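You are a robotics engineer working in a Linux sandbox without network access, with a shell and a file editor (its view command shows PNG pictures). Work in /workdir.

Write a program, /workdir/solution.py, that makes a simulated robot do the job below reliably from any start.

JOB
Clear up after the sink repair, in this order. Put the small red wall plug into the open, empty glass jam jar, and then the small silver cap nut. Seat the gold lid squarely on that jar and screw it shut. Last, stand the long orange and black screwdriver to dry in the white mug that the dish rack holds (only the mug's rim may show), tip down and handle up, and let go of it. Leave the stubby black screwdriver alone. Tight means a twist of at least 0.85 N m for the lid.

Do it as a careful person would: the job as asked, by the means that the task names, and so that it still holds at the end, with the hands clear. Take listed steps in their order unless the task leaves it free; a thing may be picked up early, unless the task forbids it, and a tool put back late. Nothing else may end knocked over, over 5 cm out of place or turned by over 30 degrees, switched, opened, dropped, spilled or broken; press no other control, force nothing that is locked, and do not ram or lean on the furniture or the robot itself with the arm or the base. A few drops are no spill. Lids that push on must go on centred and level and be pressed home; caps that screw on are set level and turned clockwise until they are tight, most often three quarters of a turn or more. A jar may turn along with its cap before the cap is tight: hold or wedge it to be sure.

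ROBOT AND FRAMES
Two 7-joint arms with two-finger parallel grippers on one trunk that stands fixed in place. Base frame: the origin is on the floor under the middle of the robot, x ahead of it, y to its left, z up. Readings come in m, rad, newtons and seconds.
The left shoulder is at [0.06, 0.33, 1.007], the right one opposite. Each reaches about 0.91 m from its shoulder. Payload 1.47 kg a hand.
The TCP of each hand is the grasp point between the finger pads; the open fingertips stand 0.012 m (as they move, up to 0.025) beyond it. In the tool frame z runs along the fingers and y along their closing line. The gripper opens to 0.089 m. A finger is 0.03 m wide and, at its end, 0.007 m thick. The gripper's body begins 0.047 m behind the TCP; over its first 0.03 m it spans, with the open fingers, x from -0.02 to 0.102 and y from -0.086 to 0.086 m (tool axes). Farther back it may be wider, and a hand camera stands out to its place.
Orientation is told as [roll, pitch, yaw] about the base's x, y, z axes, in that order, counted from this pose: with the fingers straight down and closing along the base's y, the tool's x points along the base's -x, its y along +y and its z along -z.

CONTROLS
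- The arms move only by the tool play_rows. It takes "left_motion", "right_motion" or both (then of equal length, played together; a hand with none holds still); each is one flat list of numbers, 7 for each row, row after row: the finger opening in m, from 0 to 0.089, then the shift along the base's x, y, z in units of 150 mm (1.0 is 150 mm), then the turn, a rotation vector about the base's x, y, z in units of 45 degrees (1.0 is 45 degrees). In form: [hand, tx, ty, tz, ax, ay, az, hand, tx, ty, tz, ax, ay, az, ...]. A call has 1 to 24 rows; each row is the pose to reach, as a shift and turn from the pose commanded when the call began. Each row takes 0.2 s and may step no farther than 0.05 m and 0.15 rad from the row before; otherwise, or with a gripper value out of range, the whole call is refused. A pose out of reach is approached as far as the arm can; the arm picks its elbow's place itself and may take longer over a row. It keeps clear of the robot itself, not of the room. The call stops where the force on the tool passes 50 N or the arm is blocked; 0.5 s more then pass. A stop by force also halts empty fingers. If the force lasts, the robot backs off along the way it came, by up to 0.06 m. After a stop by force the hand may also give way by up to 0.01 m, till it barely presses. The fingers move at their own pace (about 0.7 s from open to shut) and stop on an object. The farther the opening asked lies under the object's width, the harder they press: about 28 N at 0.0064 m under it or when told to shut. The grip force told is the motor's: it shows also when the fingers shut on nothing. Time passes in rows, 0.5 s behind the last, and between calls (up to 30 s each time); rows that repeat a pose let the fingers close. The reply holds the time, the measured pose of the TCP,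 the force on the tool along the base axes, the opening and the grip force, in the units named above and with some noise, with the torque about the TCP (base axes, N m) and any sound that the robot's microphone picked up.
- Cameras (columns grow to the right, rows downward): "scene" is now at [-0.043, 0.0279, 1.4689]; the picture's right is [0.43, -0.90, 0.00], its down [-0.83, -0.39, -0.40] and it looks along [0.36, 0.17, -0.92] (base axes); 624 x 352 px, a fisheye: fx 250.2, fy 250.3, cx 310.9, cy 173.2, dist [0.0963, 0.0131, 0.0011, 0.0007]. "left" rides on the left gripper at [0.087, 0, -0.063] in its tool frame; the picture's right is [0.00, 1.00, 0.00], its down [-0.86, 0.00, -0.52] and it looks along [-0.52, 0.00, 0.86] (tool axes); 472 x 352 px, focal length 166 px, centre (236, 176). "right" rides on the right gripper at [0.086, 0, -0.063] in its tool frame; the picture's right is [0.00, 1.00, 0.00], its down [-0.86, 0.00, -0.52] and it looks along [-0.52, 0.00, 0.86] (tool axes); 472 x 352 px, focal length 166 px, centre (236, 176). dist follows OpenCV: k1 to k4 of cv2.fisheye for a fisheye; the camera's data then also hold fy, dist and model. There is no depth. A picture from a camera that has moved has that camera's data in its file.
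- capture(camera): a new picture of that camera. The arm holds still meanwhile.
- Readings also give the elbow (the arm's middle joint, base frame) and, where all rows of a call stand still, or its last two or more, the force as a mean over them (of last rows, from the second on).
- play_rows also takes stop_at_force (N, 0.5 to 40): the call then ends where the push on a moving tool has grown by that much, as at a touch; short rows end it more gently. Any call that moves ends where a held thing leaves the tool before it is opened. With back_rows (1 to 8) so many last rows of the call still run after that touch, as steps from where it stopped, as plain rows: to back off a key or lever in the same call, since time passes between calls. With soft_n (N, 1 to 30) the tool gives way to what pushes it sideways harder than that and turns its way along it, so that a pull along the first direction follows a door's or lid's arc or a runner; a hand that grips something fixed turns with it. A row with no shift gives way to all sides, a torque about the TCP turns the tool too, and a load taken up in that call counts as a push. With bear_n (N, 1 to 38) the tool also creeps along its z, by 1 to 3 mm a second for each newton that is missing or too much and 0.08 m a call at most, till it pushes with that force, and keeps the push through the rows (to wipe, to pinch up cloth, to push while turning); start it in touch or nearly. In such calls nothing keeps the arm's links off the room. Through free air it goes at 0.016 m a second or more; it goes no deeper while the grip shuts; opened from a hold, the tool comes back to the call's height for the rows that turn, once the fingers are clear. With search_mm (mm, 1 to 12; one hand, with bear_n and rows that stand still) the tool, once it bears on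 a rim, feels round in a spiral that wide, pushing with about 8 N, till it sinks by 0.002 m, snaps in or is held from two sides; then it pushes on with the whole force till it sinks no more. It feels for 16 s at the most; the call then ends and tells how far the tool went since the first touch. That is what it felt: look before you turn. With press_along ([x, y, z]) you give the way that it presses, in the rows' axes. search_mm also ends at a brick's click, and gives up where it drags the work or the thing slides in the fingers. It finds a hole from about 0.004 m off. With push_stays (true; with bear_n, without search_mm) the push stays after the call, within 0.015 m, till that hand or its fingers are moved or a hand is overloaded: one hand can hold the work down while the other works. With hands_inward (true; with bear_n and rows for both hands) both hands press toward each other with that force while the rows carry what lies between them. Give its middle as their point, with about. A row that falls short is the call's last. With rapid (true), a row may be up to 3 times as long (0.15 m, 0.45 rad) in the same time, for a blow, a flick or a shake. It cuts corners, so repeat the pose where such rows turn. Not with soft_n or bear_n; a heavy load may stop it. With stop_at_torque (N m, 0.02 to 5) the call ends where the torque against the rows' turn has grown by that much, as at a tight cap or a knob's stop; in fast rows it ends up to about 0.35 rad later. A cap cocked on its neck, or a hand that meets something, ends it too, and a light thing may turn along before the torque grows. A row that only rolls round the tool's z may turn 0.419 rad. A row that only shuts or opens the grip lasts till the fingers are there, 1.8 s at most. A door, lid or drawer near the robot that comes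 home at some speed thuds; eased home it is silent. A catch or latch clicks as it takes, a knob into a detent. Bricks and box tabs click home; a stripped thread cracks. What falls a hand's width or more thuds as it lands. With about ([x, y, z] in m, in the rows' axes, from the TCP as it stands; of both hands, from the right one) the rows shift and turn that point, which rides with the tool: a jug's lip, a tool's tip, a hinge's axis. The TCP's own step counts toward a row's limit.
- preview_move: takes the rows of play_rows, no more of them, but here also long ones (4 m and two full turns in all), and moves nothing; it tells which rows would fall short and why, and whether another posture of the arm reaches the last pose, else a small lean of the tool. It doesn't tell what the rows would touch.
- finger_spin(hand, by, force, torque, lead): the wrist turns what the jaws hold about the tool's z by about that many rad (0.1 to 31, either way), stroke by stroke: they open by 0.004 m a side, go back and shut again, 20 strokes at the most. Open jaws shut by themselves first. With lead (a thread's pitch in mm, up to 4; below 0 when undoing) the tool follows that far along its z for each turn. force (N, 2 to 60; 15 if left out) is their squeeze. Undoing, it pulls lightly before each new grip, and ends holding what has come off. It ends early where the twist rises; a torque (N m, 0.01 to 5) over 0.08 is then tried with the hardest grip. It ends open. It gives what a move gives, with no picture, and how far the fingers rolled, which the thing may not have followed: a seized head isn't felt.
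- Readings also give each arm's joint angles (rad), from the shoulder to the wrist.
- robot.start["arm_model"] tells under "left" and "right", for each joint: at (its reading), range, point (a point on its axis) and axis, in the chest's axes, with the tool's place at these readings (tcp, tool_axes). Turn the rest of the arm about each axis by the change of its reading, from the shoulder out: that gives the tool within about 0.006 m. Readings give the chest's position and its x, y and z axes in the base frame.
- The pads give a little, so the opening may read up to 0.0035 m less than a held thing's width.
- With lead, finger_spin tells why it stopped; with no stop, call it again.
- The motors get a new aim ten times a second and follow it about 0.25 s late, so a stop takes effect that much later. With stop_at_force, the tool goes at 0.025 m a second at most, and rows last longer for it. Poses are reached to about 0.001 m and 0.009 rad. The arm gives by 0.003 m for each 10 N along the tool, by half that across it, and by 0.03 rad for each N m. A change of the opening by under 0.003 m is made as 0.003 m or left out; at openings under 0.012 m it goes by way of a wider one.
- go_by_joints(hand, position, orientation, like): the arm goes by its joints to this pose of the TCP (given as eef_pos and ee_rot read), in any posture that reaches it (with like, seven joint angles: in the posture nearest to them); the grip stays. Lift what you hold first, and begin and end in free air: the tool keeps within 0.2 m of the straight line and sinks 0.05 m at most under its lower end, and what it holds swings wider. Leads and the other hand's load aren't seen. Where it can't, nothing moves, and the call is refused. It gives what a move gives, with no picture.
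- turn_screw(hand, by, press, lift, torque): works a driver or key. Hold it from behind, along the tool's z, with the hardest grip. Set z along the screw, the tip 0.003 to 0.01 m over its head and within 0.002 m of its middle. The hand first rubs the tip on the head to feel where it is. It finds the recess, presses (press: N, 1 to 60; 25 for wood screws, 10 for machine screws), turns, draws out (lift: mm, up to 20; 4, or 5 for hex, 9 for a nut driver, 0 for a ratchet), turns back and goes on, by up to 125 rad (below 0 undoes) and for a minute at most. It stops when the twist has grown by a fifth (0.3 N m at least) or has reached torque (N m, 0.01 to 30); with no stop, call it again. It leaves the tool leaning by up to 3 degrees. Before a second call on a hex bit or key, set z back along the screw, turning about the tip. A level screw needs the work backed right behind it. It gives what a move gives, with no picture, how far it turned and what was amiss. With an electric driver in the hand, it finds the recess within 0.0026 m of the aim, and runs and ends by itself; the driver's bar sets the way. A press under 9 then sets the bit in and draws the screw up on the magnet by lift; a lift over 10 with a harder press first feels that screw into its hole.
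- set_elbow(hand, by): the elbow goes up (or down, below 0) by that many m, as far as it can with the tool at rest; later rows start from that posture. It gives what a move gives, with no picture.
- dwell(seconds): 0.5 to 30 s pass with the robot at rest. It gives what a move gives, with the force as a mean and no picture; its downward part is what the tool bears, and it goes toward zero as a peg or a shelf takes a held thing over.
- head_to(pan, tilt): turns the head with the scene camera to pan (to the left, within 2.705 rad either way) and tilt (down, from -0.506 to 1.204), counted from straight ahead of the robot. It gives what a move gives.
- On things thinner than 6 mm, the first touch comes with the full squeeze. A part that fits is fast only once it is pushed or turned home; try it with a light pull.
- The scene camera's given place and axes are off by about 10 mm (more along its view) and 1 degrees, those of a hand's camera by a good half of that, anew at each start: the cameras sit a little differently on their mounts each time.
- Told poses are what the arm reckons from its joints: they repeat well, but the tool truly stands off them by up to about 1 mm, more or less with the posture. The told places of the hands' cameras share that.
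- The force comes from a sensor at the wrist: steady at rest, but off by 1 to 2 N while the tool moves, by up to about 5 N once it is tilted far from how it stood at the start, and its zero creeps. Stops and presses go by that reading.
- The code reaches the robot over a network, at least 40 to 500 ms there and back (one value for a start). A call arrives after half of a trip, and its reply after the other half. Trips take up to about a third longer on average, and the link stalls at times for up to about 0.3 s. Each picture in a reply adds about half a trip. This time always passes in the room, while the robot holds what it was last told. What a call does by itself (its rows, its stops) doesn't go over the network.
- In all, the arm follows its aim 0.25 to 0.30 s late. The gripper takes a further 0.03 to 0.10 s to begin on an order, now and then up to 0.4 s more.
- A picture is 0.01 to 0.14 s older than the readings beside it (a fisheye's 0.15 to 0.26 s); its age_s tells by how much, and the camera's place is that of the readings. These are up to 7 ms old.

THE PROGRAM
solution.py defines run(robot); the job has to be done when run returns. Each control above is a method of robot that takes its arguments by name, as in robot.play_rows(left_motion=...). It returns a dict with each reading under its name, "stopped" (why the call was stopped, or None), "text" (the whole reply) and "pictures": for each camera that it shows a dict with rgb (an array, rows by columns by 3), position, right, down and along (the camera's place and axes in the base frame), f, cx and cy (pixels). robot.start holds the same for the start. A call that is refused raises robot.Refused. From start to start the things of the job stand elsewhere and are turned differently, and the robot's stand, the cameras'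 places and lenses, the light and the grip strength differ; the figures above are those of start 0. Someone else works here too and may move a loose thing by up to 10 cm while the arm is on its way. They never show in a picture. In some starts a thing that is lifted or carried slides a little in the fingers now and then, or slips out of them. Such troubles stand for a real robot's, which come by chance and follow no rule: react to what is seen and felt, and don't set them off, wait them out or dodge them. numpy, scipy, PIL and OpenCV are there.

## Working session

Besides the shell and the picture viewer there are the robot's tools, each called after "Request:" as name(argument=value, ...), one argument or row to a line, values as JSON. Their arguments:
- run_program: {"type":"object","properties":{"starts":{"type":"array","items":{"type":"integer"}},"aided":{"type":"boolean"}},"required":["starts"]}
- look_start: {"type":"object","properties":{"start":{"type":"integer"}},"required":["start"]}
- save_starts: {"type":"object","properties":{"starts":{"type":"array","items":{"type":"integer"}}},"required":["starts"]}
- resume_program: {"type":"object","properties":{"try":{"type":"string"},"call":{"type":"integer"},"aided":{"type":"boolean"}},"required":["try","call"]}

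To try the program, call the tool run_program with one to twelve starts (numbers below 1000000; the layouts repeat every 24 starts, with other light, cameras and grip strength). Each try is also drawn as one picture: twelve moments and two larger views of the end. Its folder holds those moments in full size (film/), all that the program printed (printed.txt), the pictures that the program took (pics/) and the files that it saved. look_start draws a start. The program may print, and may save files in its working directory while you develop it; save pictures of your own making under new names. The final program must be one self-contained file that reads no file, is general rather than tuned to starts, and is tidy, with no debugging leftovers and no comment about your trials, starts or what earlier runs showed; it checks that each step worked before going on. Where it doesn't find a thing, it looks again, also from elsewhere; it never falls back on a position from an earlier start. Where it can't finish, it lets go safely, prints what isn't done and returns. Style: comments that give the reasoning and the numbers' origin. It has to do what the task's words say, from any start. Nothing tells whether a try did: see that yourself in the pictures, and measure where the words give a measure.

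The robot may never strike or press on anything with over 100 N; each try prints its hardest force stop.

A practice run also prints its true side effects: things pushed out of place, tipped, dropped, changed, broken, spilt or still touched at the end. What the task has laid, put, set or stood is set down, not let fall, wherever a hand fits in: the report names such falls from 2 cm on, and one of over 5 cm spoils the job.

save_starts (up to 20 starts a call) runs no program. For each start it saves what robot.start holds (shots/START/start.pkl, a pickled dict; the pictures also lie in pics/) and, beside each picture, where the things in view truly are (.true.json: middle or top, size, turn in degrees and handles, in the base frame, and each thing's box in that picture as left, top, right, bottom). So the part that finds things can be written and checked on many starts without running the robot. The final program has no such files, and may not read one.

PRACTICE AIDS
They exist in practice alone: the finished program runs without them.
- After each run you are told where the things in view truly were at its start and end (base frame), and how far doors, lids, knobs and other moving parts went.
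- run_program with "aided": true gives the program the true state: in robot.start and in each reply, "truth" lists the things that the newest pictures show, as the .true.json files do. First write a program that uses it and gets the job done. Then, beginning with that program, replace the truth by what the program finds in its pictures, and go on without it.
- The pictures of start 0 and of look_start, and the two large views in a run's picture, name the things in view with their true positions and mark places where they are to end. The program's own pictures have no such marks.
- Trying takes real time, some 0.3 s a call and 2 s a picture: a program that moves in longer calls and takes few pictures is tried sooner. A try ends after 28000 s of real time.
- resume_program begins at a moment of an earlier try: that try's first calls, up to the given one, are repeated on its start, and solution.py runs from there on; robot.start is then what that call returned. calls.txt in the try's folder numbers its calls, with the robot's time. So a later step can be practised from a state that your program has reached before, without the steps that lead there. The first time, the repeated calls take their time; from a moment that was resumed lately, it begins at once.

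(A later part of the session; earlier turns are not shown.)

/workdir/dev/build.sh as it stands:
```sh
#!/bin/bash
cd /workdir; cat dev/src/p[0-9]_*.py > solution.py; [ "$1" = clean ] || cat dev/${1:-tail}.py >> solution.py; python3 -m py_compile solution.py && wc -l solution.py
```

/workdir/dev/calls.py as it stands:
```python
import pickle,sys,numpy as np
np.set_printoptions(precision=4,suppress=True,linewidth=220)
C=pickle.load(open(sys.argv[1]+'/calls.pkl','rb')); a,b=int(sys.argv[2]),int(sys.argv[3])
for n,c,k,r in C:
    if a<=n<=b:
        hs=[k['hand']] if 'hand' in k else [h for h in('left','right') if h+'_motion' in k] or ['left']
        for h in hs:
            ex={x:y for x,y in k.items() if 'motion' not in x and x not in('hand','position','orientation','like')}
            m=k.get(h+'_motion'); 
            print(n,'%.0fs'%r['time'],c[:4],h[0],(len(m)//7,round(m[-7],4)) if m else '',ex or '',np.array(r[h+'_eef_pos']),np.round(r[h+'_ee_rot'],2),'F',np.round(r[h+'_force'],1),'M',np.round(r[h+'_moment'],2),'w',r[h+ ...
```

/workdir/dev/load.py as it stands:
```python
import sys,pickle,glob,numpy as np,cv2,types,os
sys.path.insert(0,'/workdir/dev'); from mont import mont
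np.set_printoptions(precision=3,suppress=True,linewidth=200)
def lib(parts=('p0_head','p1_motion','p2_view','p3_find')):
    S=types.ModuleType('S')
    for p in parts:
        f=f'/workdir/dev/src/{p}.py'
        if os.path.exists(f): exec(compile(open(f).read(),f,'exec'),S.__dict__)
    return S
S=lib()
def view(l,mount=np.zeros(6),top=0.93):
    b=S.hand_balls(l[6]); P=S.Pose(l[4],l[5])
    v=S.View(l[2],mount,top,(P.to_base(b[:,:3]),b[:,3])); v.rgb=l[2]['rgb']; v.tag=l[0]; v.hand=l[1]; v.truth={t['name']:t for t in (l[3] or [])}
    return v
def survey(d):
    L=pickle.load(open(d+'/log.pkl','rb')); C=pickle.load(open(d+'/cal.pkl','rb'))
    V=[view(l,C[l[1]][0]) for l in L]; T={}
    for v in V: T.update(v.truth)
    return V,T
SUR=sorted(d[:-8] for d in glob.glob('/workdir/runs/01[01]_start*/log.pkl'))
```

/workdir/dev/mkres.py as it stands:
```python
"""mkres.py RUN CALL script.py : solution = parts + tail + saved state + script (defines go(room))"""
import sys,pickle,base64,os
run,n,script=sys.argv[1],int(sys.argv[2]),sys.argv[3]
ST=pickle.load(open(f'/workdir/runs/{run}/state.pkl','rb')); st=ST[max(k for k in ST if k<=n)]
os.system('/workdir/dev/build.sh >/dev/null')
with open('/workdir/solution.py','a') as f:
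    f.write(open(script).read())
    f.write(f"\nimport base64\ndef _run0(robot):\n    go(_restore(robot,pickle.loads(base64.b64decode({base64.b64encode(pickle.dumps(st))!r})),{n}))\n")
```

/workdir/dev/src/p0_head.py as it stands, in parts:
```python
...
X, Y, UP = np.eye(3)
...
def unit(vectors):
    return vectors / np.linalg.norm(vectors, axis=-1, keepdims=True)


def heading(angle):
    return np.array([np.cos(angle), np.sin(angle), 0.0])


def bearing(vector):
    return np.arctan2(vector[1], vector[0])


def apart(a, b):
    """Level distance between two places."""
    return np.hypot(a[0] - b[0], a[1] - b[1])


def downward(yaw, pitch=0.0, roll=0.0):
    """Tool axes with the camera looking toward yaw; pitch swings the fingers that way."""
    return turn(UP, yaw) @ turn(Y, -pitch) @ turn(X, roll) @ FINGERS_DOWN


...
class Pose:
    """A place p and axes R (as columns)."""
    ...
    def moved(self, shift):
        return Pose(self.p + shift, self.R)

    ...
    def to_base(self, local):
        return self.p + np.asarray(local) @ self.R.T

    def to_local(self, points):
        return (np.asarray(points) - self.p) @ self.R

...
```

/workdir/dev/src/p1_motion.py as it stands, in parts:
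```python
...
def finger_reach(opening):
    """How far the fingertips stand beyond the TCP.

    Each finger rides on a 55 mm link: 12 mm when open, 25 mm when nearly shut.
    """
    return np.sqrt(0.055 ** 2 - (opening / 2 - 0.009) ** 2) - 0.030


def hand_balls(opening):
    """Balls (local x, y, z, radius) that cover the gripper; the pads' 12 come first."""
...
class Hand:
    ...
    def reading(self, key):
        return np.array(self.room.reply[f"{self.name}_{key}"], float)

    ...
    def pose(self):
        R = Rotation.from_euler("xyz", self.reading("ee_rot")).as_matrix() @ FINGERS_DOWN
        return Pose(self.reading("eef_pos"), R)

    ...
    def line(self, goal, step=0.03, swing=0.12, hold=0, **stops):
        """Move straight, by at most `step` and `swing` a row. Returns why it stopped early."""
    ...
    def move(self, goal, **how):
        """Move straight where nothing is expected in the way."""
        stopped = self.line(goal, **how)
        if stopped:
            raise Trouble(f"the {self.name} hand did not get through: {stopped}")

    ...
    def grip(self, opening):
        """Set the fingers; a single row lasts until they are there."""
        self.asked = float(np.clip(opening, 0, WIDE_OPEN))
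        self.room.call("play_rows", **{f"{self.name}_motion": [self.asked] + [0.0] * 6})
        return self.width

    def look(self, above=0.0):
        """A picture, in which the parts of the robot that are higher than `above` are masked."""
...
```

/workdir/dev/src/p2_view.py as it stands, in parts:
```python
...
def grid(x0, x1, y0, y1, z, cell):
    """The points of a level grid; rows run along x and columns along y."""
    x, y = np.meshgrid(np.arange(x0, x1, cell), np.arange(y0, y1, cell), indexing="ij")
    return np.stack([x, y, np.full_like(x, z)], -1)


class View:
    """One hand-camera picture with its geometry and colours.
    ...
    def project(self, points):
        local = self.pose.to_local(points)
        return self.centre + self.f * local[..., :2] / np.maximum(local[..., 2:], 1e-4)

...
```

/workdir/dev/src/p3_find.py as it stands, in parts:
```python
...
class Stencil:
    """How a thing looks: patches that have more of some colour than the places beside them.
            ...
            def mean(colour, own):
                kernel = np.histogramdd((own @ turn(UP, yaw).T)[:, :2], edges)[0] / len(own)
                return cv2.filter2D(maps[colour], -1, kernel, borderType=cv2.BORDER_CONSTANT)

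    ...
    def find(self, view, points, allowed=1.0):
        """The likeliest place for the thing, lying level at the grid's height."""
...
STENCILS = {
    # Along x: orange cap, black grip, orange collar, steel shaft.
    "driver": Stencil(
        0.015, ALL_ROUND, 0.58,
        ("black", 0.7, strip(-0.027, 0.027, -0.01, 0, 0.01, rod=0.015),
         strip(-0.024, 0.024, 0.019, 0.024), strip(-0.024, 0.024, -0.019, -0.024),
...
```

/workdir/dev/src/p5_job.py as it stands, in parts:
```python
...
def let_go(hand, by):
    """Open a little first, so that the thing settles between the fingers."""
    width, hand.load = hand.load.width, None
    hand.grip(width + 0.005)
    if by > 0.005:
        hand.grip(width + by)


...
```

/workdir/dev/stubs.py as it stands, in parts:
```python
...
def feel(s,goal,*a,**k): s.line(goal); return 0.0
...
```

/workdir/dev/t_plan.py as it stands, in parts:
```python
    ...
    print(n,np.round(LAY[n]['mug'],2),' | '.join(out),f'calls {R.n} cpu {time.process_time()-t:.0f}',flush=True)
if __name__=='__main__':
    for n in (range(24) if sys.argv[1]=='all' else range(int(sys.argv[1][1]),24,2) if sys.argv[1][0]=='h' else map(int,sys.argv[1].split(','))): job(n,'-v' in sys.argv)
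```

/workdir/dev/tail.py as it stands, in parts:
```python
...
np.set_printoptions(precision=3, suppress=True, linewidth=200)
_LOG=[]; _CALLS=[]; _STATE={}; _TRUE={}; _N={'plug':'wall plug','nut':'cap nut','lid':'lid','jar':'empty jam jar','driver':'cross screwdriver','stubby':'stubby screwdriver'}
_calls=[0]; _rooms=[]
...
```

View /tmp/p.png

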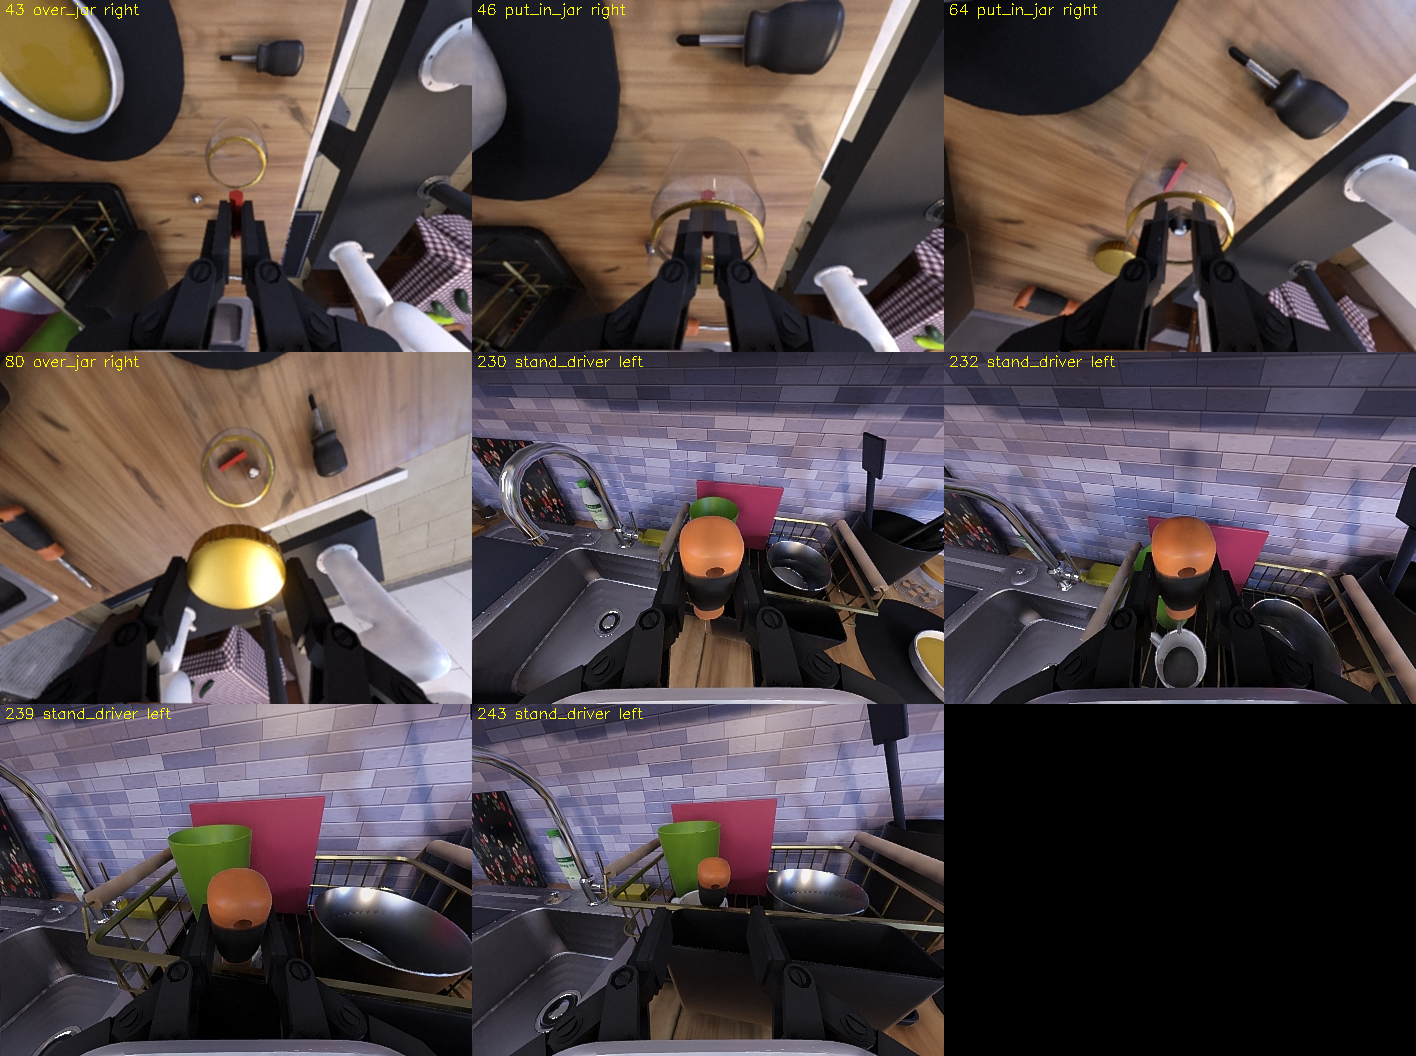

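```bash
cd /workdir; cat > /tmp/z.py <<'EOF'
import sys; sys.path.insert(0,'/workdir/dev')
from load import *
ims=[]
for d in sorted(glob.glob('runs/01[5-9]_start*')):
    if not os.path.exists(d+'/log.pkl'): continue
    L=pickle.load(open(d+'/log.pkl','rb'))
    ls=[l for l in L if l[10] and l[10][0]=='driver']
    for l in (ls[:2] if '019' not in d else ls[4:6]):
        im=cv2.resize(np.ascontiguousarray(l[2]['rgb'][150:340,186:286,::-1]),None,fx=2,fy=2,interpolation=cv2.INTER_CUBIC); cv2.putText(im,f'{d[5:]} {l[9]}',(4,14),0,0.45,(0,255,255),1); ims.append(im)
print(len(ims))
ims=ims[:16]
while len(ims)%8: ims.append(ims[0]*0)
cv2.imwrite('/tmp/p.png',np.vstack([np.hstack(ims[i:i+8]) for i in range(0,len(ims),8)]))
EOF
python3 /tmp/z.py
```

```text
16
```

View /tmp/p.png

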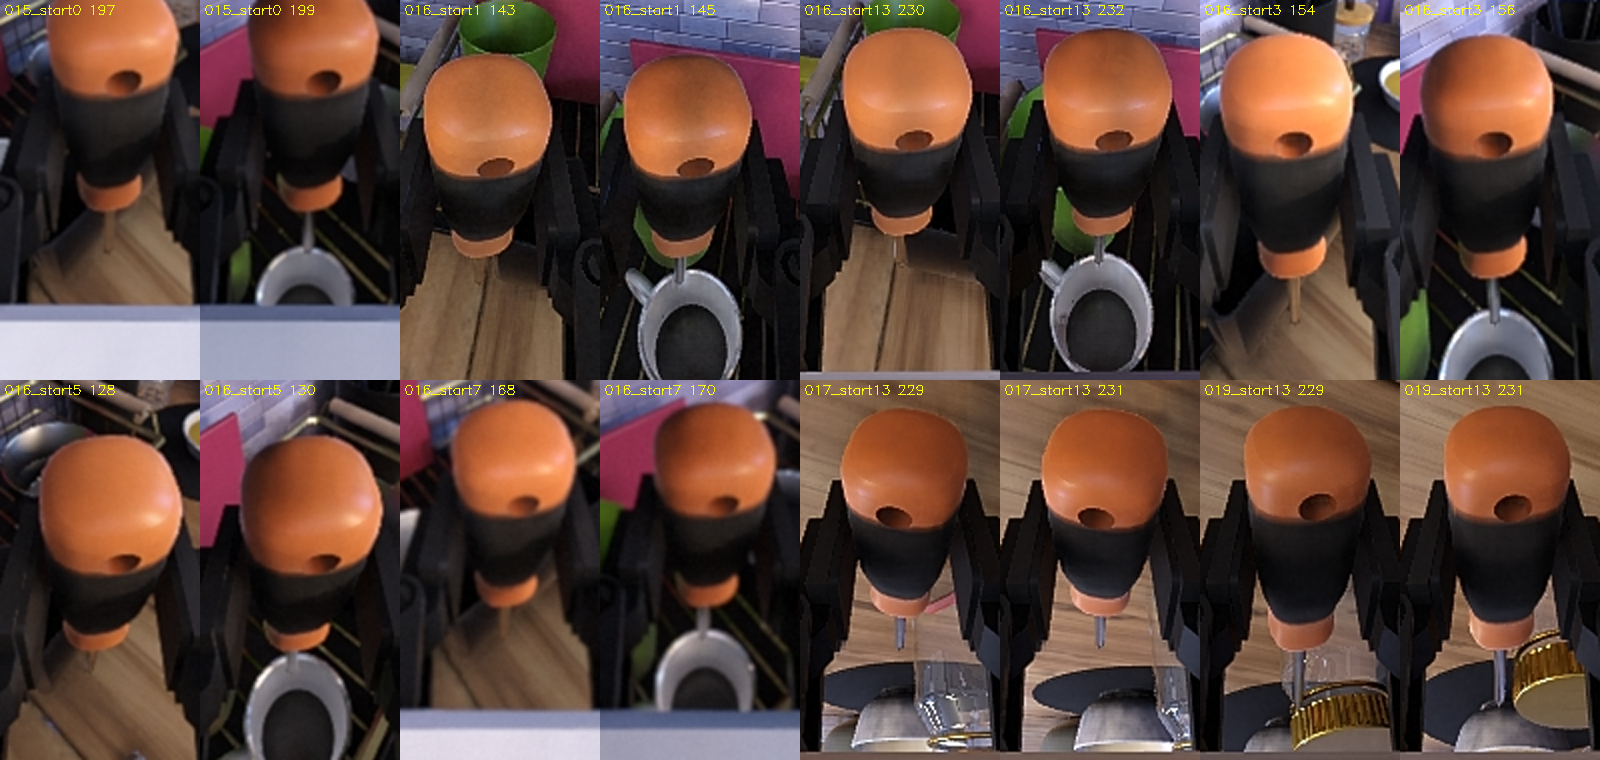

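```bash
cd /workdir; cat > dev/t_held.py <<'EOF'
import sys; sys.path.insert(0,'/workdir/dev')
from load import *
S=lib(('p0_head','p1_motion','p2_view','p3_find'))
N={'driver':'cross screwdriver','lid':'lid'}
def held(name,pat='runs/0[1-9][0-9]_start*'):
    out=[]
    for d in sorted(glob.glob('/workdir/'+pat)):
        if not os.path.exists(d+'/log.pkl'): continue
        L=pickle.load(open(d+'/log.pkl','rb')); k=0
        for l in L:
            if len(l)>10 and l[10] and l[10][0]==name:
                k+=1
                if k>4 and ('017' in d or '019' in d) and l[9] not in(231,255): continue
                v=S.View(l[2],l[7],l[8],(np.zeros((0,3)),np.zeros(0))); v.rgb=l[2]['rgb']; v.id=f'{d[-11:]}#{l[9]}'.replace('start','')
                v.tool=S.Pose(l[4],l[5]); v.load=S.Pose(l[10][1],l[10][2]); t=[t for t in l[3] or [] if t['name']==N[name]]
                v.err=(v.tool.to_local(t[0]['centre'])-v.load.to_base(0.058*S.X if name=='driver' else [0,0,-0.002])) if t else None
                v.tilt=t and t[0]['tilt']; out.append(v)
    return out
if __name__=='__main__':
    V=held('driver'); print(len(V)); ims=[]
    for v in V[::3][:8]:
        P=S.Pose(v.tool.to_base(v.load.p+v.err*[1,1,1]),v.tool.R@v.load.R)
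        im=np.hstack([cv2.resize(a[140:330,186:286],None,fx=3,fy=3,interpolation=cv2.INTER_CUBIC) for a in (np.ascontiguousarray(v.rgb[...,::-1]),)])
        o=cv2.resize(v.colours['orange'][140:330,186:286],None,fx=3,fy=3); im[...,0]=np.uint8(o*255)
        ax=P.R[:,0]; side=S.unit(np.cross(v.pose.p-P.p,ax)); n=np.cross(ax,side)
        for x,r in ((-0.046,0),(-0.044,-0.012),(-0.029,0.016),(0,0.017),(0.02,0.014),(0.03,0.012),(0.045,0.011),(0.058,0.011),(0.158,0)):
            u=(v.project(P.p+x*ax+r*n)+0.5-[186,140])*3; cv2.circle(im,tuple(int(a) for a in u),2,(0,255,0),-1)
        for y in(-0.016,0.016):
            u=(v.project(P.p-0.034*ax+y*side)+0.5-[186,140])*3; cv2.circle(im,tuple(int(a) for a in u),2,(0,255,0),-1)
        cv2.putText(im,v.id,(4,14),0,0.45,(0,255,255),1); ims.append(im)
    while len(ims)%4: ims.append(ims[0]*0)
    cv2.imwrite('/tmp/p.png',np.vstack([np.hstack(ims[i:i+4]) for i in range(0,len(ims),4)]))
EOF
python3 dev/t_held.py
```

```text
28
```

View /tmp/p.png

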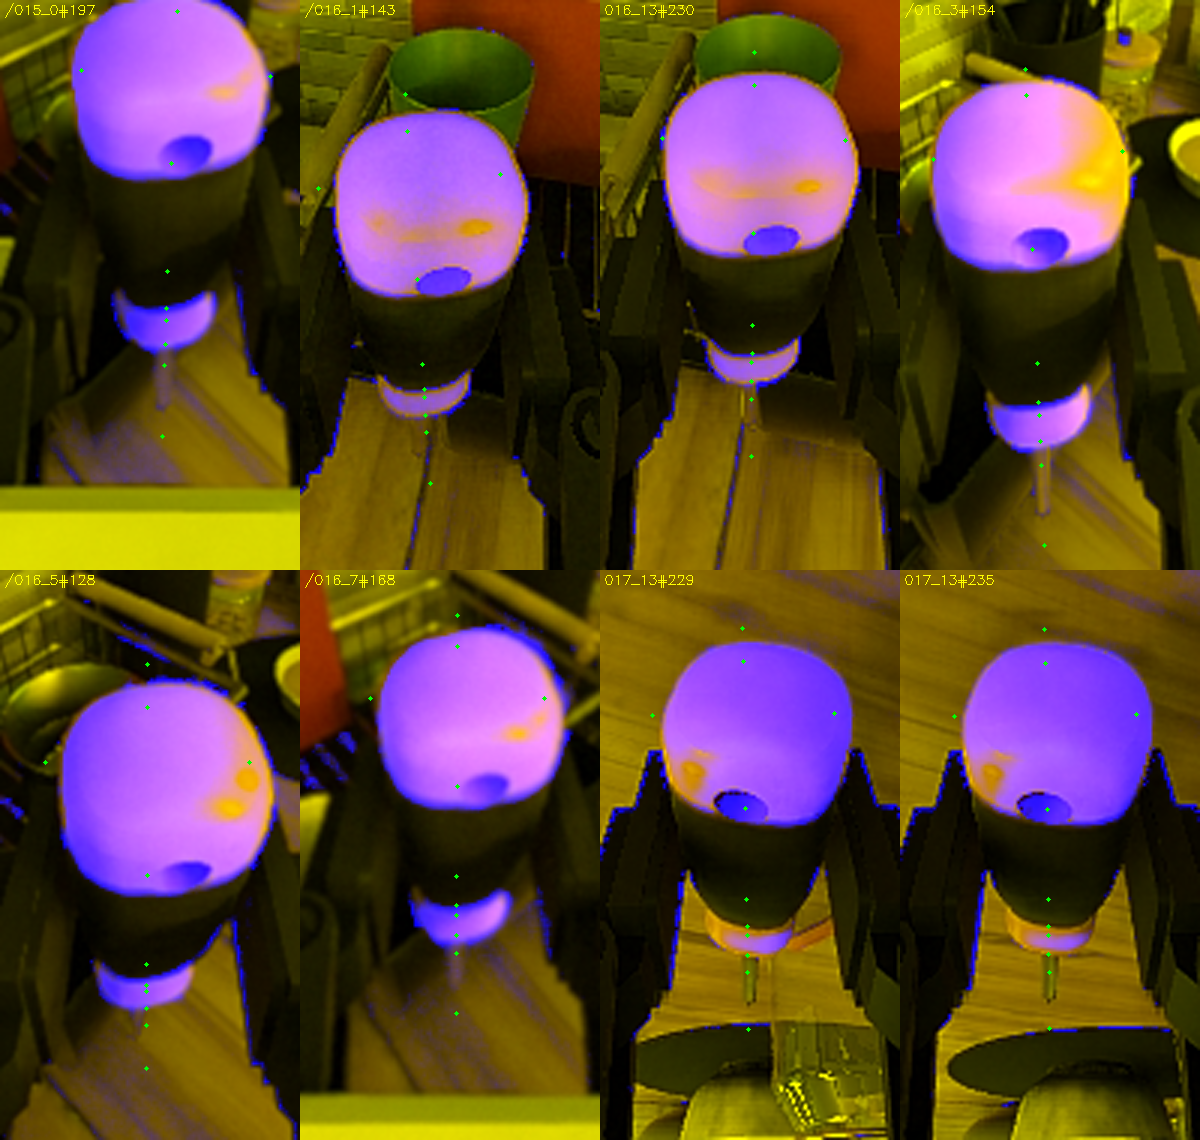

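```bash
cd /workdir; cat runs/016_start3/out.txt | head -12; python3 dev/calls.py runs/016_start3 76 92 | cut -c1-170
```

```text
#41 held l plug [-0.  1. -1.] tilt 6 w 0.0079
#44 held l plug [-1.  0. -1.] tilt 6 w 0.0079
shut 0.0127 0.0
#48 true l plug [0.507, -0.227, 0.992] -> [0.511, -0.215, 0.938] yaw 133.0 tilt 90
#59 held ap nut [-1.  0. -2.] tilt 17 w 0.0151
#62 held ap nut [-1.  0. -2.] tilt 17 w 0.0151
shut 0.0199 0.0
#66 true ap nut [0.506, -0.226, 0.997] -> [0.511, -0.229, 0.942] yaw 156.0 tilt 0
#78 held lid [0. 1. 1.] tilt 1 w 0.0643
seat 0.0005042785718700921
#86 true lid [0.486, -0.264, 1.096] -> [0.506, -0.225, 1.025] yaw 0.0 tilt 0
   #87 posture off 0.18 [ 1.199 -1.007 -0.704  1.659 -0.749  2.207 -0.08 ]
76 149s go_b r   [ 0.5332 -0.1963  1.1539] [ 0.01  0.36 -2.18] F [-0.1 -0.8 -0.5] M [ 0.14 -0.05  0.01] w 0.0643 28.0 
77 151s go_b r   [ 0.4833 -0.2672  1.1115] [ 0.   0.2 -2.1] F [-0.3 -0.4 -0.5] M [ 0.08 -0.06 -0.01] w 0.0643 27.9 
79 154s play r (3, 0.0)  [ 0.5053 -0.2289  1.0666] [-0.   0.2 -2.1] F [-0.1 -0.2 -0.4] M [ 0.04 -0.02 -0.01] w 0.0643 27.6 
80 155s play r (1, 0.0)  [ 0.5056 -0.2294  1.0667] [ 0.    0.19 -2.1 ] F [ 0.1 -0.1 -0.5] M [ 0.04  0.01 -0.01] w 0.0643 27.6 
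81 156s play r (2, 0.0) {'stop_at_force': 3.0} [ 0.5051 -0.2287  1.0465] [ 0.   0.2 -2.1] F [-0.4 -0.5 -0.5] M [ 0.1  -0.06 -0.01] w 0.0643 28.2 
82 158s play r (8, 0.0) {'stop_at_force': 3.0} [ 0.5051 -0.2287  1.0409] [ 0.    0.2  -2.09] F [ 0.4 -0.4 -0.2] M [ 0.07 -0.05  0.01] w 0.0643 27.7 stopped in row 8 (righ
83 160s play r (1, 0.0693)  [ 0.5051 -0.2287  1.0409] [ 0.    0.2  -2.09] F [ 0.  -0.3 -0.3] M [ 0.06 -0.01  0.  ] w 0.0696 0.1 
84 160s play r (1, 0.0843)  [ 0.5051 -0.2287  1.0409] [ 0.    0.2  -2.09] F [ 0.  -0.4 -0.4] M [ 0.07 -0.01  0.  ] w 0.0844 0.1 
85 162s play r (4, 0.0843)  [ 0.4833 -0.2686  1.1315] [-0.   0.2 -2.1] F [-0.3 -0.1 -0.6] M [ 0.04 -0.06 -0.02] w 0.0844 0.1 
87 164s go_b r   [ 0.329  -0.5201  1.2004] [-0.    0.01 -2.79] F [-0.5 -0.2 -0.2] M [ 0.03 -0.06  0.  ] w 0.0844 0.1 
88 165s play l (1, 0.089)  [0.3304 0.5198 1.2004] [-0.   0.  -0.7] F [ 0.7  0.  -0.5] M [ 0.    0.12 -0.01] w 0.0888 0.0 
89 168s go_b l   [0.5502 0.3932 1.2944] [ 0.82  0.76 -0.92] F [-0.5  1.2  1.6] M [-0.28  0.01 -0.12] w 0.0888 0.1 
90 170s go_b l   [ 0.4308 -0.2228  1.0566] [0.   1.45 3.1 ] F [-1.4 -0.7  0.8] M [0.05 0.08 0.13] w 0.0888 0.0 
91 171s play l (2, 0.089)  [ 0.433  -0.2203  0.9966] [0.   1.45 3.1 ] F [-1.2 -0.5  0.2] M [0.04 0.   0.11] w 0.0888 0.0 
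92 174s play l (7, 0.089) {'stop_at_force': 3} [ 0.5015 -0.2249  0.989 ] [0.   1.45 3.09] F [-1.4 -0.8  0.3] M [0.04 0.02 0.15] w 0.0888 0.0 
```

```bash
cd /workdir; cat > /tmp/e2.py <<'EOF'
def go(room):
    h=room.right
    def rep(t): print(t,'t %.1f'%room.reply['time'],(h.pose.p*1000).round(1),h.width,h.reading('force'),h.reading('moment'),room.reply['stopped'])
    p0=h.pose; rep('start')
    h.move(p0.moved(0.0035*heading(2.0)))
    print('late',h.feel(h.pose.moved(-0.025*UP),0.005)); rep('touch'); h.look()
    for k in range(2):
        h.line(h.pose,hold=2,bear_n=8,search_mm=5,press_along=[0,0,-1]); rep('search'); h.look()
    let_go(h,0.02); h.look()
    h.move(h.pose.moved(0.04*UP)); h.look()
    jar=room.things['jar'].p
    for w,off in ((0.0,0),(0.04,0),(0.0,0.022),(0.0,-0.022)):
        h.grip(w); R=downward(bearing(-p0.R[:,0]))
        P=Pose([*jar[:2],room.top+0.103+finger_reach(w)],R).moved(off*R[:,1])
        h.move(P.moved(0.02*UP)); print('top',w,off,h.feel(P)); h.move(P.moved(0.02*UP))
    h.look()
EOF
python3 dev/mkres.py 016_start3 80 /tmp/e2.py
```

```text
(no output)
```

Request:
resume_program(
  try="016_start3",
  call=80,
  aided=true,
)

```text
start 3: the program ran to its end; ended at 211 s after 33 calls; force stops 0; side effects: none; picture: runs/020_start3/film.png
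truly, at the start (base frame, m): wall plug middle [0.49, -0.01, 0.935], turned -113.0 degrees; empty jam jar middle [0.507, -0.226, 0.979], turned -136.0 degrees; cap nut middle [0.683, -0.123, 0.938], turned -28.0 degrees; cross screwdriver middle [0.518, 0.112, 0.945], turned 122.0 degrees; stubby screwdriver middle [0.54, -0.31, 0.946], turned 0.0 degrees; lid middle [0.57, -0.04, 0.937], turned 0.0 degrees
truly, at the end (base frame, m): wall plug middle [0.512, -0.207, 0.938], turned 63.0 degrees; empty jam jar middle [0.505, -0.221, 0.979], turned -134.0 degrees; cap nut middle [0.51, -0.224, 0.942], turned 157.0 degrees; cross screwdriver middle [0.518, 0.112, 0.945], turned 122.0 degrees; lid middle [0.505, -0.221, 1.025], turned 2.0 degrees; stubby screwdriver middle [0.54, -0.31, 0.946], turned 0.0 degrees; dip bowl middle [0.755, -0.305, 0.96], turned 0.0 degrees; round table mat middle [0.775, -0.315, 0.931], turned 0.0 degrees; frying pan middle [0.66, -0.1, 0.703], turned 60.0 degrees; grey bowl middle [0.785, -0.503, 0.962], turned 0.0 degrees; nylon skimmer middle [0.935, -0.216, 1.091], turned -74.0 degrees
```

```bash
cd /workdir; cat runs/020_start3/out.txt | cut -c1-330
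```

```text
start t 154.8 [ 505.5 -229.4 1066.5] 0.0643 [ 0.1 -0.1 -0.5] [ 0.04  0.01 -0.01] None
late -0.00969999999999982
touch t 157.3 [ 504.2 -226.  1050.9] 0.0643 [-0.2 -0.3  0.8] [ 0.02 -0.03 -0.01] stopped in row 2 (right hand): the force on the tool changed by as much as was asked; the commanded pose now lies on the row's line, as far along as the tool got
#83 held lid [0. 1. 0.] tilt 1 w 0.0643
   #84 play_rows stopped in row 3 (right hand): it sank and bears again, or is held from two sides; the commanded pose is now the measured one ['the right tool went since the first touch: [0.0, 0.001, -0.0058]']
search t 173.2 [ 504.3 -225.  1045.2] 0.0643 [-0.8 -1.2  0.6] [ 0.11 -0.05 -0.01] stopped in row 3 (right hand): it sank and bears again, or is held from two sides; the commanded pose is now the measured one
#85 held lid [0. 1. 1.] tilt 16 w 0.0643
   #86 play_rows stopped in row 3 (right hand): it sank and bears again, or is held from two sides; the commanded pose is now the measured one ['the right tool went since the first touch: [-0.001, 0.0021, -0.0059]']
search t 181.3 [ 503.7 -222.7 1038.8] 0.0643 [-0.4 -0.5  0.5] [ 0.   -0.03 -0.02] stopped in row 3 (right hand): it sank and bears again, or is held from two sides; the commanded pose is now the measured one
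#87 true l plug [0.512, -0.213, 0.938] -> [0.512, -0.207, 0.938] yaw 63.0 tilt 150
#87 true am jar [0.504, -0.226, 0.979] -> [0.505, -0.221, 0.979] yaw -134.0 tilt 0
#87 held lid [ 0.  1. -3.] tilt 5 w 0.0643
#90 true ap nut [0.51, -0.229, 0.942] -> [0.51, -0.224, 0.942] yaw 157.0 tilt 0
#90 true lid [0.506, -0.22, 1.027] -> [0.505, -0.221, 1.025] yaw 2.0 tilt 0
top 0.0 0 0.0005282079425555972
top 0.04 0 0.0004390180456062634
top 0.0 0.022 0.0005178043893572908
top 0.0 -0.022 0.0005064378233876032
cpu 1
```

```bash
cd /workdir; cat > dev/t_jar.py <<'EOF'
import sys; sys.path.insert(0,'/workdir/dev')
from load import *
S=lib(('p0_head','p1_motion','p2_view','p3_find'))
for d in sorted(glob.glob('/workdir/runs/'+sys.argv[1])):
    if not os.path.exists(d+'/log.pkl'): continue
    out=[]
    for l in pickle.load(open(d+'/log.pkl','rb')):
        if l[0] not in sys.argv[2].split(','): continue
        t=[t for t in l[3] or [] if t['name']=='empty jam jar']
        if not t: continue
        P=S.Pose(l[4],l[5]); b=S.hand_balls(l[6]); v=S.View(l[2],l[7],l[8],(P.to_base(b[:,:3]),b[:,3])); c=t[0]['centre']
        s=S.STENCILS['jar'].find(v,S.grid(c[0]-0.07,c[0]+0.07,c[1]-0.07,c[1]+0.07,l[8]+S.STENCILS['jar'].height,0.0025))
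        e=((s.p-c)*[1,1,0])@P.R*1000
        out.append(f"#{l[9]}{l[1][0]} {l[10] and l[10][0]} h{(l[4][2]-0.93)*1000:.0f} s{s.score:.2f} ({e[0]:.1f},{e[1]:.1f})")
    print(d[-11:],'top %.4f'%l[8],' | '.join(out))
EOF
python3 dev/t_jar.py '01[56]_*' over_jar;  python3 dev/t_jar.py '01[56]_*' put_in_jar
```

```text
/015_start0 top 0.9305 #43r plug h185 s0.92 (-1.1,-0.2) | #60r nut h193 s0.91 (-1.2,-0.3) | #78r lid h179 s0.94 (-0.4,-1.0) | #80r lid h180 s0.94 (-0.0,-1.0)
015_start13 top 0.9302 #48r nut h192 s0.70 (-0.1,0.1) | #68r lid h179 s0.86 (0.2,-0.1)
/016_start1 top 0.9303 #41r plug h186 s0.77 (0.6,0.1) | #59r nut h190 s0.75 (-0.7,0.4) | #78r lid h179 s0.86 (0.1,0.3)
016_start13 top 0.9305 #43r plug h186 s0.78 (-0.0,0.0) | #61r nut h193 s0.90 (0.3,0.1) | #80r lid h180 s0.93 (0.5,0.3)
/016_start2 top 0.9330 #43r plug h185 s0.85 (1.3,-0.6) | #61r nut h192 s0.92 (0.6,0.9) | #63r nut h192 s0.91 (0.8,0.7) | #82r lid h180 s0.87 (-0.1,0.7) | #107r lid h182 s0.91 (0.3,-0.2) | #146r lid h180 s0.90 (0.2,-0.3)
/016_start3 top 0.9303 #41r plug h185 s0.90 (-0.2,-0.2) | #59r nut h190 s0.88 (0.1,-0.8) | #78r lid h181 s0.93 (0.6,0.2)
/016_start5 top 0.9300 #41r plug h186 s0.90 (0.5,0.1) | #59r lid h180 s0.92 (0.6,-0.1)
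/016_start7 top 0.9301 #43r plug h186 s0.80 (-0.3,0.5) | #77r nut h192 s0.83 (-0.4,0.6) | #96r lid h179 s0.94 (0.6,0.7)
/015_start0 top 0.9305 #49r None h185 s0.92 (-1.1,-0.3) | #66r None h193 s0.91 (-1.3,-0.3)
015_start13 top 0.9302 #54r None h191 s0.68 (0.5,0.7)
/016_start1 top 0.9303 #44r plug h86 s0.05 (33.7,2.6) | #48r None h186 s0.80 (0.8,0.2) | #62r nut h89 s0.06 (2.1,-0.2) | #66r None h190 s0.74 (-0.4,0.2)
016_start13 top 0.9305 #46r plug h85 s0.00 (40.1,25.2) | #50r None h185 s0.82 (0.2,-0.3) | #64r nut h91 s0.18 (1.6,0.2) | #68r None h191 s0.91 (0.3,0.1)
/016_start2 top 0.9330 #46r plug h86 s0.12 (41.3,-40.9) | #50r None h186 s0.86 (1.3,-0.4) | #66r nut h93 s0.16 (3.0,0.5) | #70r None h192 s0.90 (0.5,0.7)
/016_start3 top 0.9303 #44r plug h85 s0.06 (10.8,-58.1) | #48r None h185 s0.91 (-0.2,0.4) | #62r nut h90 s0.01 (35.2,-9.5) | #66r None h191 s0.88 (-0.1,-1.1)
/016_start5 top 0.9300 #44r plug h86 s0.07 (2.6,0.6) | #48r None h185 s0.90 (0.5,0.1)
/016_start7 top 0.9301 #46r plug h86 s0.02 (11.2,58.7) | #50r None h186 s0.85 (-0.5,0.7) | #80r nut h93 s0.01 (30.1,48.7) | #84r None h193 s0.80 (-0.5,0.5)
```

```bash
cd /workdir; python3 dev/calls.py runs/016_start2 76 88 | cut -c1-170;  python3 dev/calls.py runs/016_start2 101 112 | cut -c1-170; python3 dev/calls.py runs/016_start2 145 151 | cut -c1-170; python3 - <<'EOF'
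import pickle,numpy as np
np.set_printoptions(precision=4,suppress=True)
L=pickle.load(open('/workdir/runs/016_start2/log.pkl','rb'))
for l in L:
    if l[9] in (82,107,146):
        print(l[9],l[8],l[10][1],l[12]['jar'],[(t['name'],t['centre'],t['tilt']) for t in l[3] if t['name'] in('lid','empty jam jar')],l[4])
print([(l[9],l[0],l[12].get('lid')) for l in L if 112<l[9]<142])
EOF
```

```text
76 139s play r (10, 0.086) {'stop_at_force': 3.0} [ 0.5712 -0.0893  0.9444] [-0.    0.01  0.52] F [-0.1 -0.5  0.3] M [ 0.05 -0.04  0.  ] w 0.0855 0.4 stopped in row 6 (ri
77 140s play r (1, 0.086)  [ 0.5711 -0.0891  0.9527] [ 0.   -0.    0.53] F [ 0.1 -0.2 -0.6] M [0.02 0.01 0.  ] w 0.0853 0.1 
78 142s play r (1, 0.0)  [ 0.5712 -0.0892  0.9525] [ 0.   -0.    0.53] F [ 0.  -0.1 -0.6] M [ 0.   -0.01  0.  ] w 0.064 28.0 
79 144s play r (6, 0.0)  [ 0.5715 -0.089   1.0381] [-0.    0.    0.52] F [ 0.  -0.5 -0.5] M [ 0.05 -0.01 -0.01] w 0.064 28.1 
80 146s go_b r   [ 0.5748 -0.2282  1.1536] [ 0.17 -0.07 -0.35] F [-0.1 -0.8 -0.7] M [ 0.12 -0.04  0.  ] w 0.0633 27.1 
81 147s go_b r   [ 0.5576 -0.301   1.1102] [ 0.01 -0.   -1.04] F [ 0.2  0.  -0.5] M [-0.01  0.02 -0.01] w 0.0633 26.6 
83 149s play r (3, 0.0)  [ 0.5344 -0.2611  1.0653] [ 0.01 -0.   -1.04] F [ 0.1 -0.4 -0.8] M [ 0.05  0.02 -0.01] w 0.0633 25.9 
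84 150s play r (1, 0.0)  [ 0.5344 -0.2611  1.0655] [ 0.01 -0.   -1.04] F [-0.1 -0.3 -0.6] M [ 0.04 -0.02  0.  ] w 0.0633 27.0 
85 151s play r (2, 0.0) {'stop_at_force': 3.0} [ 0.5348 -0.2619  1.0496] [ 0.   -0.   -1.05] F [ 0.3 -0.1 -0.4] M [ 0.01  0.03 -0.01] w 0.0633 26.0 stopped in row 2 (righ
86 152s play r (1, 0.0)  [ 0.5351 -0.2615  1.0655] [ 0.   -0.   -1.05] F [ 0.  -0.2 -0.4] M [ 0.01 -0.01  0.  ] w 0.0633 26.3 
87 155s go_b r   [ 0.5419 -0.1743  1.1052] [ 0.16  0.02 -0.86] F [-0.5 -0.2 -0.7] M [ 0.04 -0.09 -0.01] w 0.0633 26.7 
88 157s go_b r   [ 0.5178 -0.0603  1.0123] [ 0.   -0.   -0.52] F [ 0.  -0.6  0. ] M [ 0.08 -0.02 -0.01] w 0.0633 26.6 
101 177s play r (9, 0.086) {'stop_at_force': 3.0} [ 0.5161 -0.0576  0.9503] [0.   0.   0.52] F [ 0.1 -0.1 -0.1] M [0.03 0.   0.  ] w 0.0845 0.1 
102 179s play r (10, 0.086) {'stop_at_force': 3.0} [ 0.516  -0.0578  0.9444] [0.   0.   0.52] F [-0.1  0.   0.1] M [-0.01 -0.01  0.  ] w 0.0845 0.3 stopped in row 6 (righ
103 180s play r (1, 0.086)  [ 0.5156 -0.0579  0.9535] [0.   0.   0.52] F [ 0.   0.  -0.5] M [-0.02  0.   -0.01] w 0.0845 0.1 
104 181s play r (1, 0.0)  [ 0.5157 -0.0579  0.9534] [0.   0.   0.52] F [ 0.1  0.  -0.5] M [-0.01  0.01 -0.01] w 0.0645 28.2 
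105 183s play r (6, 0.0)  [ 0.5166 -0.0583  1.0372] [-0.   -0.    0.52] F [ 0.5 -0.5 -0.5] M [ 0.05  0.06 -0.01] w 0.0645 28.0 
106 190s go_b r   [ 0.5348 -0.2174  1.1119] [0.   0.   1.57] F [-0.1  0.1 -0.7] M [-0.02 -0.02  0.  ] w 0.0635 25.5 
108 192s play r (3, 0.0)  [ 0.5339 -0.2623  1.0655] [0.   0.   1.57] F [ 0.2  0.1 -0.9] M [-0.02  0.02  0.  ] w 0.0635 25.8 
109 193s play r (1, 0.0)  [ 0.5347 -0.2638  1.0666] [0.   0.   1.57] F [-0.2 -0.5 -0.8] M [ 0.07 -0.03  0.  ] w 0.0635 25.1 
110 194s play r (2, 0.0) {'stop_at_force': 3.0} [ 0.5342 -0.2622  1.0571] [0.   0.01 1.57] F [ 0.   0.4 -0.8] M [ 0.   -0.05  0.  ] w 0.0635 25.3 stopped in row 2 (right 
111 195s play r (1, 0.0)  [ 0.535  -0.2636  1.0666] [0.   0.   1.57] F [-0.1 -0.3 -0.8] M [ 0.03 -0.03  0.  ] w 0.0635 25.5 
112 198s go_b r   [ 0.5397 -0.1799  1.1097] [-0.12 -0.11  1.75] F [-0.9 -0.5 -0.8] M [ 0.08 -0.14 -0.01] w 0.0635 25.2 
145 250s go_b r   [ 0.5339 -0.2176  1.1098] [-0.    0.    1.57] F [ 0.3  0.1 -0.5] M [-0.02  0.05 -0.01] w 0.0648 28.0 
147 252s play r (3, 0.0)  [ 0.5339 -0.2614  1.0659] [-0.01  0.01  1.57] F [ 0.2  0.  -0.5] M [-0.01  0.04  0.  ] w 0.0648 27.4 
148 253s play r (1, 0.0)  [ 0.5353 -0.2621  1.0646] [-0.    0.    1.57] F [-0.1 -0.1 -0.9] M [ 0.01 -0.02  0.  ] w 0.0648 27.8 
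149 255s play r (2, 0.0) {'stop_at_force': 3.0} [ 0.5338 -0.2627  1.0455] [-0.    0.    1.57] F [ 0.   0.3 -0.5] M [-0.06 -0.01  0.01] w 0.0648 27.6 
150 257s play r (8, 0.0) {'stop_at_force': 3.0} [ 0.534  -0.2617  1.0392] [0.   0.01 1.57] F [ 0.4  0.  -0.2] M [-0.01  0.02 -0.01] w 0.0648 28.0 stopped in row 7 (right 
151 258s play r (1, 0.0698)  [ 0.5339 -0.2617  1.0392] [-0.01  0.01  1.57] F [-0.2 -0.1 -0.7] M [ 0.   -0.04  0.  ] w 0.0695 0.0 
82 0.9311680673575654 [ 0.0001 -0.      0.0123] (array([ 0.5348, -0.2612,  1.0121]), np.float64(0.0), 0.9068591594696045) [('empty jam jar', [0.534, -0.262, 0.979], 0), ('lid', [0.557, -0.3, 1.096], 0)] [ 0.5576 -0.301   1.1102]
107 0.9311680673575654 [-0.0005 -0.      0.0132] (array([ 0.5346, -0.2617,  1.0128]), np.float64(0.0), 0.8667775392532349) [('empty jam jar', [0.534, -0.262, 0.979], 0), ('lid', [0.535, -0.218, 1.09], 1)] [ 0.5348 -0.2174  1.1119]
146 0.9305680673575654 [0.0001 0.     0.0124] (array([ 0.5342, -0.2623,  1.0128]), np.float64(0.0), 0.9080961346626282) [('empty jam jar', [0.534, -0.262, 0.979], 0), ('lid', [0.534, -0.217, 1.096], 1)] [ 0.5339 -0.2176  1.1098]
[(120, 'take', (array([ 0.5173, -0.0603,  0.9402]), np.float64(1.5707963267948963), 1.0)), (123, 'take', (array([ 0.5176, -0.0615,  0.9402]), np.float64(0.0), 0.7874746918678284)), (126, 'take', (array([ 0.518 , -0.0621,  0.9402]), np.float64(0.0), 0.7910985350608826)), (129, 'take', (array([ 0.5183, -0.0621,  0.9402]), np.float64(0.0), 0.8044135570526123)), (132, 'take', (array([ 0.5182, -0.0616,  0.9402]), np.float64(0.0), 0.794279158115387)), (135, 'take', (array([ 0.5182, -0.0616,  0.9402]), np.float64(0.0), 0.7972021102905273)), (138, 'take', (array([ 0.5178, -0.0614,  0.9402]), np.float64(0.0), 0.7949588298797607))]
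```

```bash
cd /workdir; cat > /tmp/tr.py <<'EOF'
import pickle,glob,numpy as np
from scipy.spatial.transform import Rotation as Rot
np.set_printoptions(precision=2,suppress=True,linewidth=200)
E=[];G=[];RE=[]
for d in sorted(glob.glob('/workdir/runs/016_*')):
    cmd={};prev={}
    for n,c,k,r in pickle.load(open(d+'/calls.pkl','rb')):
        for h in('left','right'):
            p=np.array(r[h+'_eef_pos']); R=Rot.from_euler('xyz',r[h+'_ee_rot'])
            if c=='go_by_joints' and k['hand']==h:
                if r['stopped']: cmd[h]=None; continue
                cmd[h]=(np.array(k['position']),Rot.from_euler('xyz',k['orientation'])); prev[h]=p-cmd[h][0]; G.append(prev[h])
            elif h+'_motion' in k and cmd.get(h) is not None:
                if r['stopped'] or 'bear_n' in k or 'out of' in r['text']: cmd[h]=None; continue
                m=np.array(k[h+'_motion'][-7:]); cmd[h]=(cmd[h][0]+m[1:4]*0.15,Rot.from_rotvec(m[4:]*np.pi/4)*cmd[h][1]); e=p-cmd[h][0]
                E.append((*e,*prev[h],np.linalg.norm(m[1:4])*0.15,*(m[1:4]/(np.linalg.norm(m[1:4])+1e-9)))); prev[h]=e; RE.append((R*cmd[h][1].inv()).as_rotvec())
E=np.array(E);G=np.array(G)*1000
print('go',len(G),G.mean(0),G.std(0)); print('rot',np.std(RE,0)*1000)
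for lo,hi in((-1,1e-6),(1e-6,0.004),(0.004,0.03),(0.03,1)):
    A=E[(E[:,6]>lo)&(E[:,6]<=hi)]; print(lo,hi,len(A),A[:,:3].mean(0)*1000,A[:,:3].std(0)*1000,'corr',np.array([np.corrcoef(A[:,i],A[:,i+3])[0,1] for i in range(3)]),'along',(A[:,:3]*A[:,7:]).sum(1).mean()*1000)
EOF
python3 /tmp/tr.py
```

```text
go 309 [-0.01 -0.08  0.07] [0.48 0.51 1.12]
rot [2.61 2.31 2.32]
-1 1e-06 90 [0.01 0.02 0.07] [0.29 0.26 0.3 ] corr [0.59 0.38 0.43] along 0.0
1e-06 0.004 41 [0.01 0.06 0.01] [0.31 0.31 0.34] corr [0.09 0.12 0.18] along -0.13010390275561878
0.004 0.03 11 [ 0.04 -0.19 -0.17] [0.32 0.35 0.52] corr [0.45 0.18 0.4 ] along 0.01634188310407189
0.03 1 116 [-0.03  0.01 -0.07] [0.31 0.35 0.36] corr [0.03 0.17 0.07] along 0.03701123777121117
```

```bash
cd /workdir; cat > dev/t_in.py <<'EOF'
import sys; sys.path.insert(0,'/workdir/dev')
from load import *
S=lib(('p0_head','p1_motion','p2_view','p3_find'))
from numpy import pi
def near(st,v,c,top,within):
    r=within+st.reach; P=S.grid(c[0]-r,c[0]+r,c[1]-r,c[1]+r,top+st.height,0.002)
    return st.find(v,P,np.linalg.norm(P[...,:2]-c[:2],axis=-1)<within)
arcs=S.arcs
ST={'plug':S.Stencil(0.008,[0.0],0.5,('red',0.5,arcs(1,0.001,0.003)[0],arcs(1,0.010,0.014)[0])),
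    'nut':S.Stencil(0.010,[0.0],0.5,('steel',0.5,arcs(1,0.002,0.005,0.007)[0],*arcs(3,0.012,0.015)))}
ims=[]
for d in sorted(glob.glob('/workdir/runs/'+sys.argv[1])):
    if not os.path.exists(d+'/log.pkl'): continue
    out=[];neck=[]
    for l in pickle.load(open(d+'/log.pkl','rb')):
        if l[0] not in ('over_jar','put_in_jar','in_jar'): continue
        T={t['name']:t for t in l[3] or []}
        if 'empty jam jar' not in T: continue
        P=S.Pose(l[4],l[5]); b=S.hand_balls(l[6]); c=np.array(T['empty jam jar']['centre'])
        if l[4][2]<1.05:
            v=S.View(l[2],l[7],l[8],(np.zeros((0,3)),np.zeros(0))); yaw=S.bearing(v.pose.p-c)-pi/3
            st=S.Stencil(0.0816,[yaw],0.3,S.STENCILS['jar'].cues[0]); s=near(st,v,c,l[8],0.008)
            f=max(near(st,v,c+0.03*S.heading(a),l[8],0.008).score for a in range(6))
            neck.append(f"{s.score:.2f}/{f:.2f} {S.apart(s.p,c)*1000:.1f}"); continue
        v=S.View(l[2],l[7],l[8],(P.to_base(b[:,:3]),b[:,3]))
        o=f'#{l[9]}'
        for n,nm in(('plug','wall plug'),('nut','cap nut')):
            inside=nm in T and S.apart(T[nm]['centre'],c)<0.035 and T[nm]['centre'][2]<0.96
            s=near(ST[n],v,c,l[8],0.028); o+=f" {n[0].upper() if inside else n[0]}{s.score:.2f}"
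        out.append(o)
        if l[0]!='over_jar' or l[10][0]=='lid':
            u=v.project(np.r_[c[:2],0.94]).astype(int); im=cv2.getRectSubPix(np.ascontiguousarray(l[2]['rgb'][...,::-1]),(80,80),tuple(map(float,u)))
            im=cv2.resize(im,None,fx=2,fy=2,interpolation=cv2.INTER_CUBIC); cv2.putText(im,o,(2,12),0,0.4,(0,255,255),1); ims.append(im)
    print(d[-11:],' | '.join(out),' neck',neck)
while len(ims)%9: ims.append(ims[0]*0)
cv2.imwrite('/tmp/p.png',np.vstack([np.hstack(ims[i:i+9]) for i in range(0,len(ims),9)]))
EOF
python3 dev/t_in.py '01[56]_*'
```

```text
/015_start0 #43 p0.00 n0.40 | #49 P0.84 n0.43 | #60 P0.89 n0.42 | #66 P0.79 N0.78 | #78 P0.94 N0.89 | #80 P0.94 N0.84  neck []
015_start13 #48 p0.00 n0.45 | #54 p0.00 N0.73 | #68 p0.00 N0.91  neck []
/016_start1 #41 p0.00 n0.63 | #48 P0.96 n0.73 | #59 P0.85 n0.71 | #66 P0.88 N0.91 | #78 P0.94 N0.91  neck ['0.96/0.16 0.7', '0.96/0.20 0.7']
016_start13 #43 p0.00 n0.49 | #50 P0.94 n0.47 | #61 P0.94 n0.32 | #68 P0.94 N0.36 | #80 P0.94 N0.81  neck ['0.96/0.09 0.1', '0.94/0.17 0.2']
/016_start2 #43 p0.00 n0.28 | #50 P0.96 n0.28 | #61 P0.96 n0.38 | #63 P0.94 n0.53 | #70 P0.92 N0.78 | #82 P0.94 N0.76 | #107 P0.94 N0.90 | #146 P0.94 N0.91  neck ['0.95/0.16 0.7', '0.96/0.10 0.9']
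/016_start3 #41 p0.00 n0.48 | #48 P0.96 n0.47 | #59 P0.89 n0.50 | #66 P0.88 N0.57 | #78 P0.94 N0.91  neck ['0.96/0.19 0.9', '0.96/0.21 0.4']
/016_start5 #41 p0.00 n0.41 | #48 P0.94 n0.41 | #59 P0.94 n0.30  neck ['0.94/0.13 0.4']
/016_start7 #43 p0.00 n0.44 | #50 P0.88 n0.48 | #77 P0.86 n0.48 | #84 P0.88 N0.90 | #96 P0.94 N0.87  neck ['0.96/0.13 1.1', '0.96/0.10 1.4']
```

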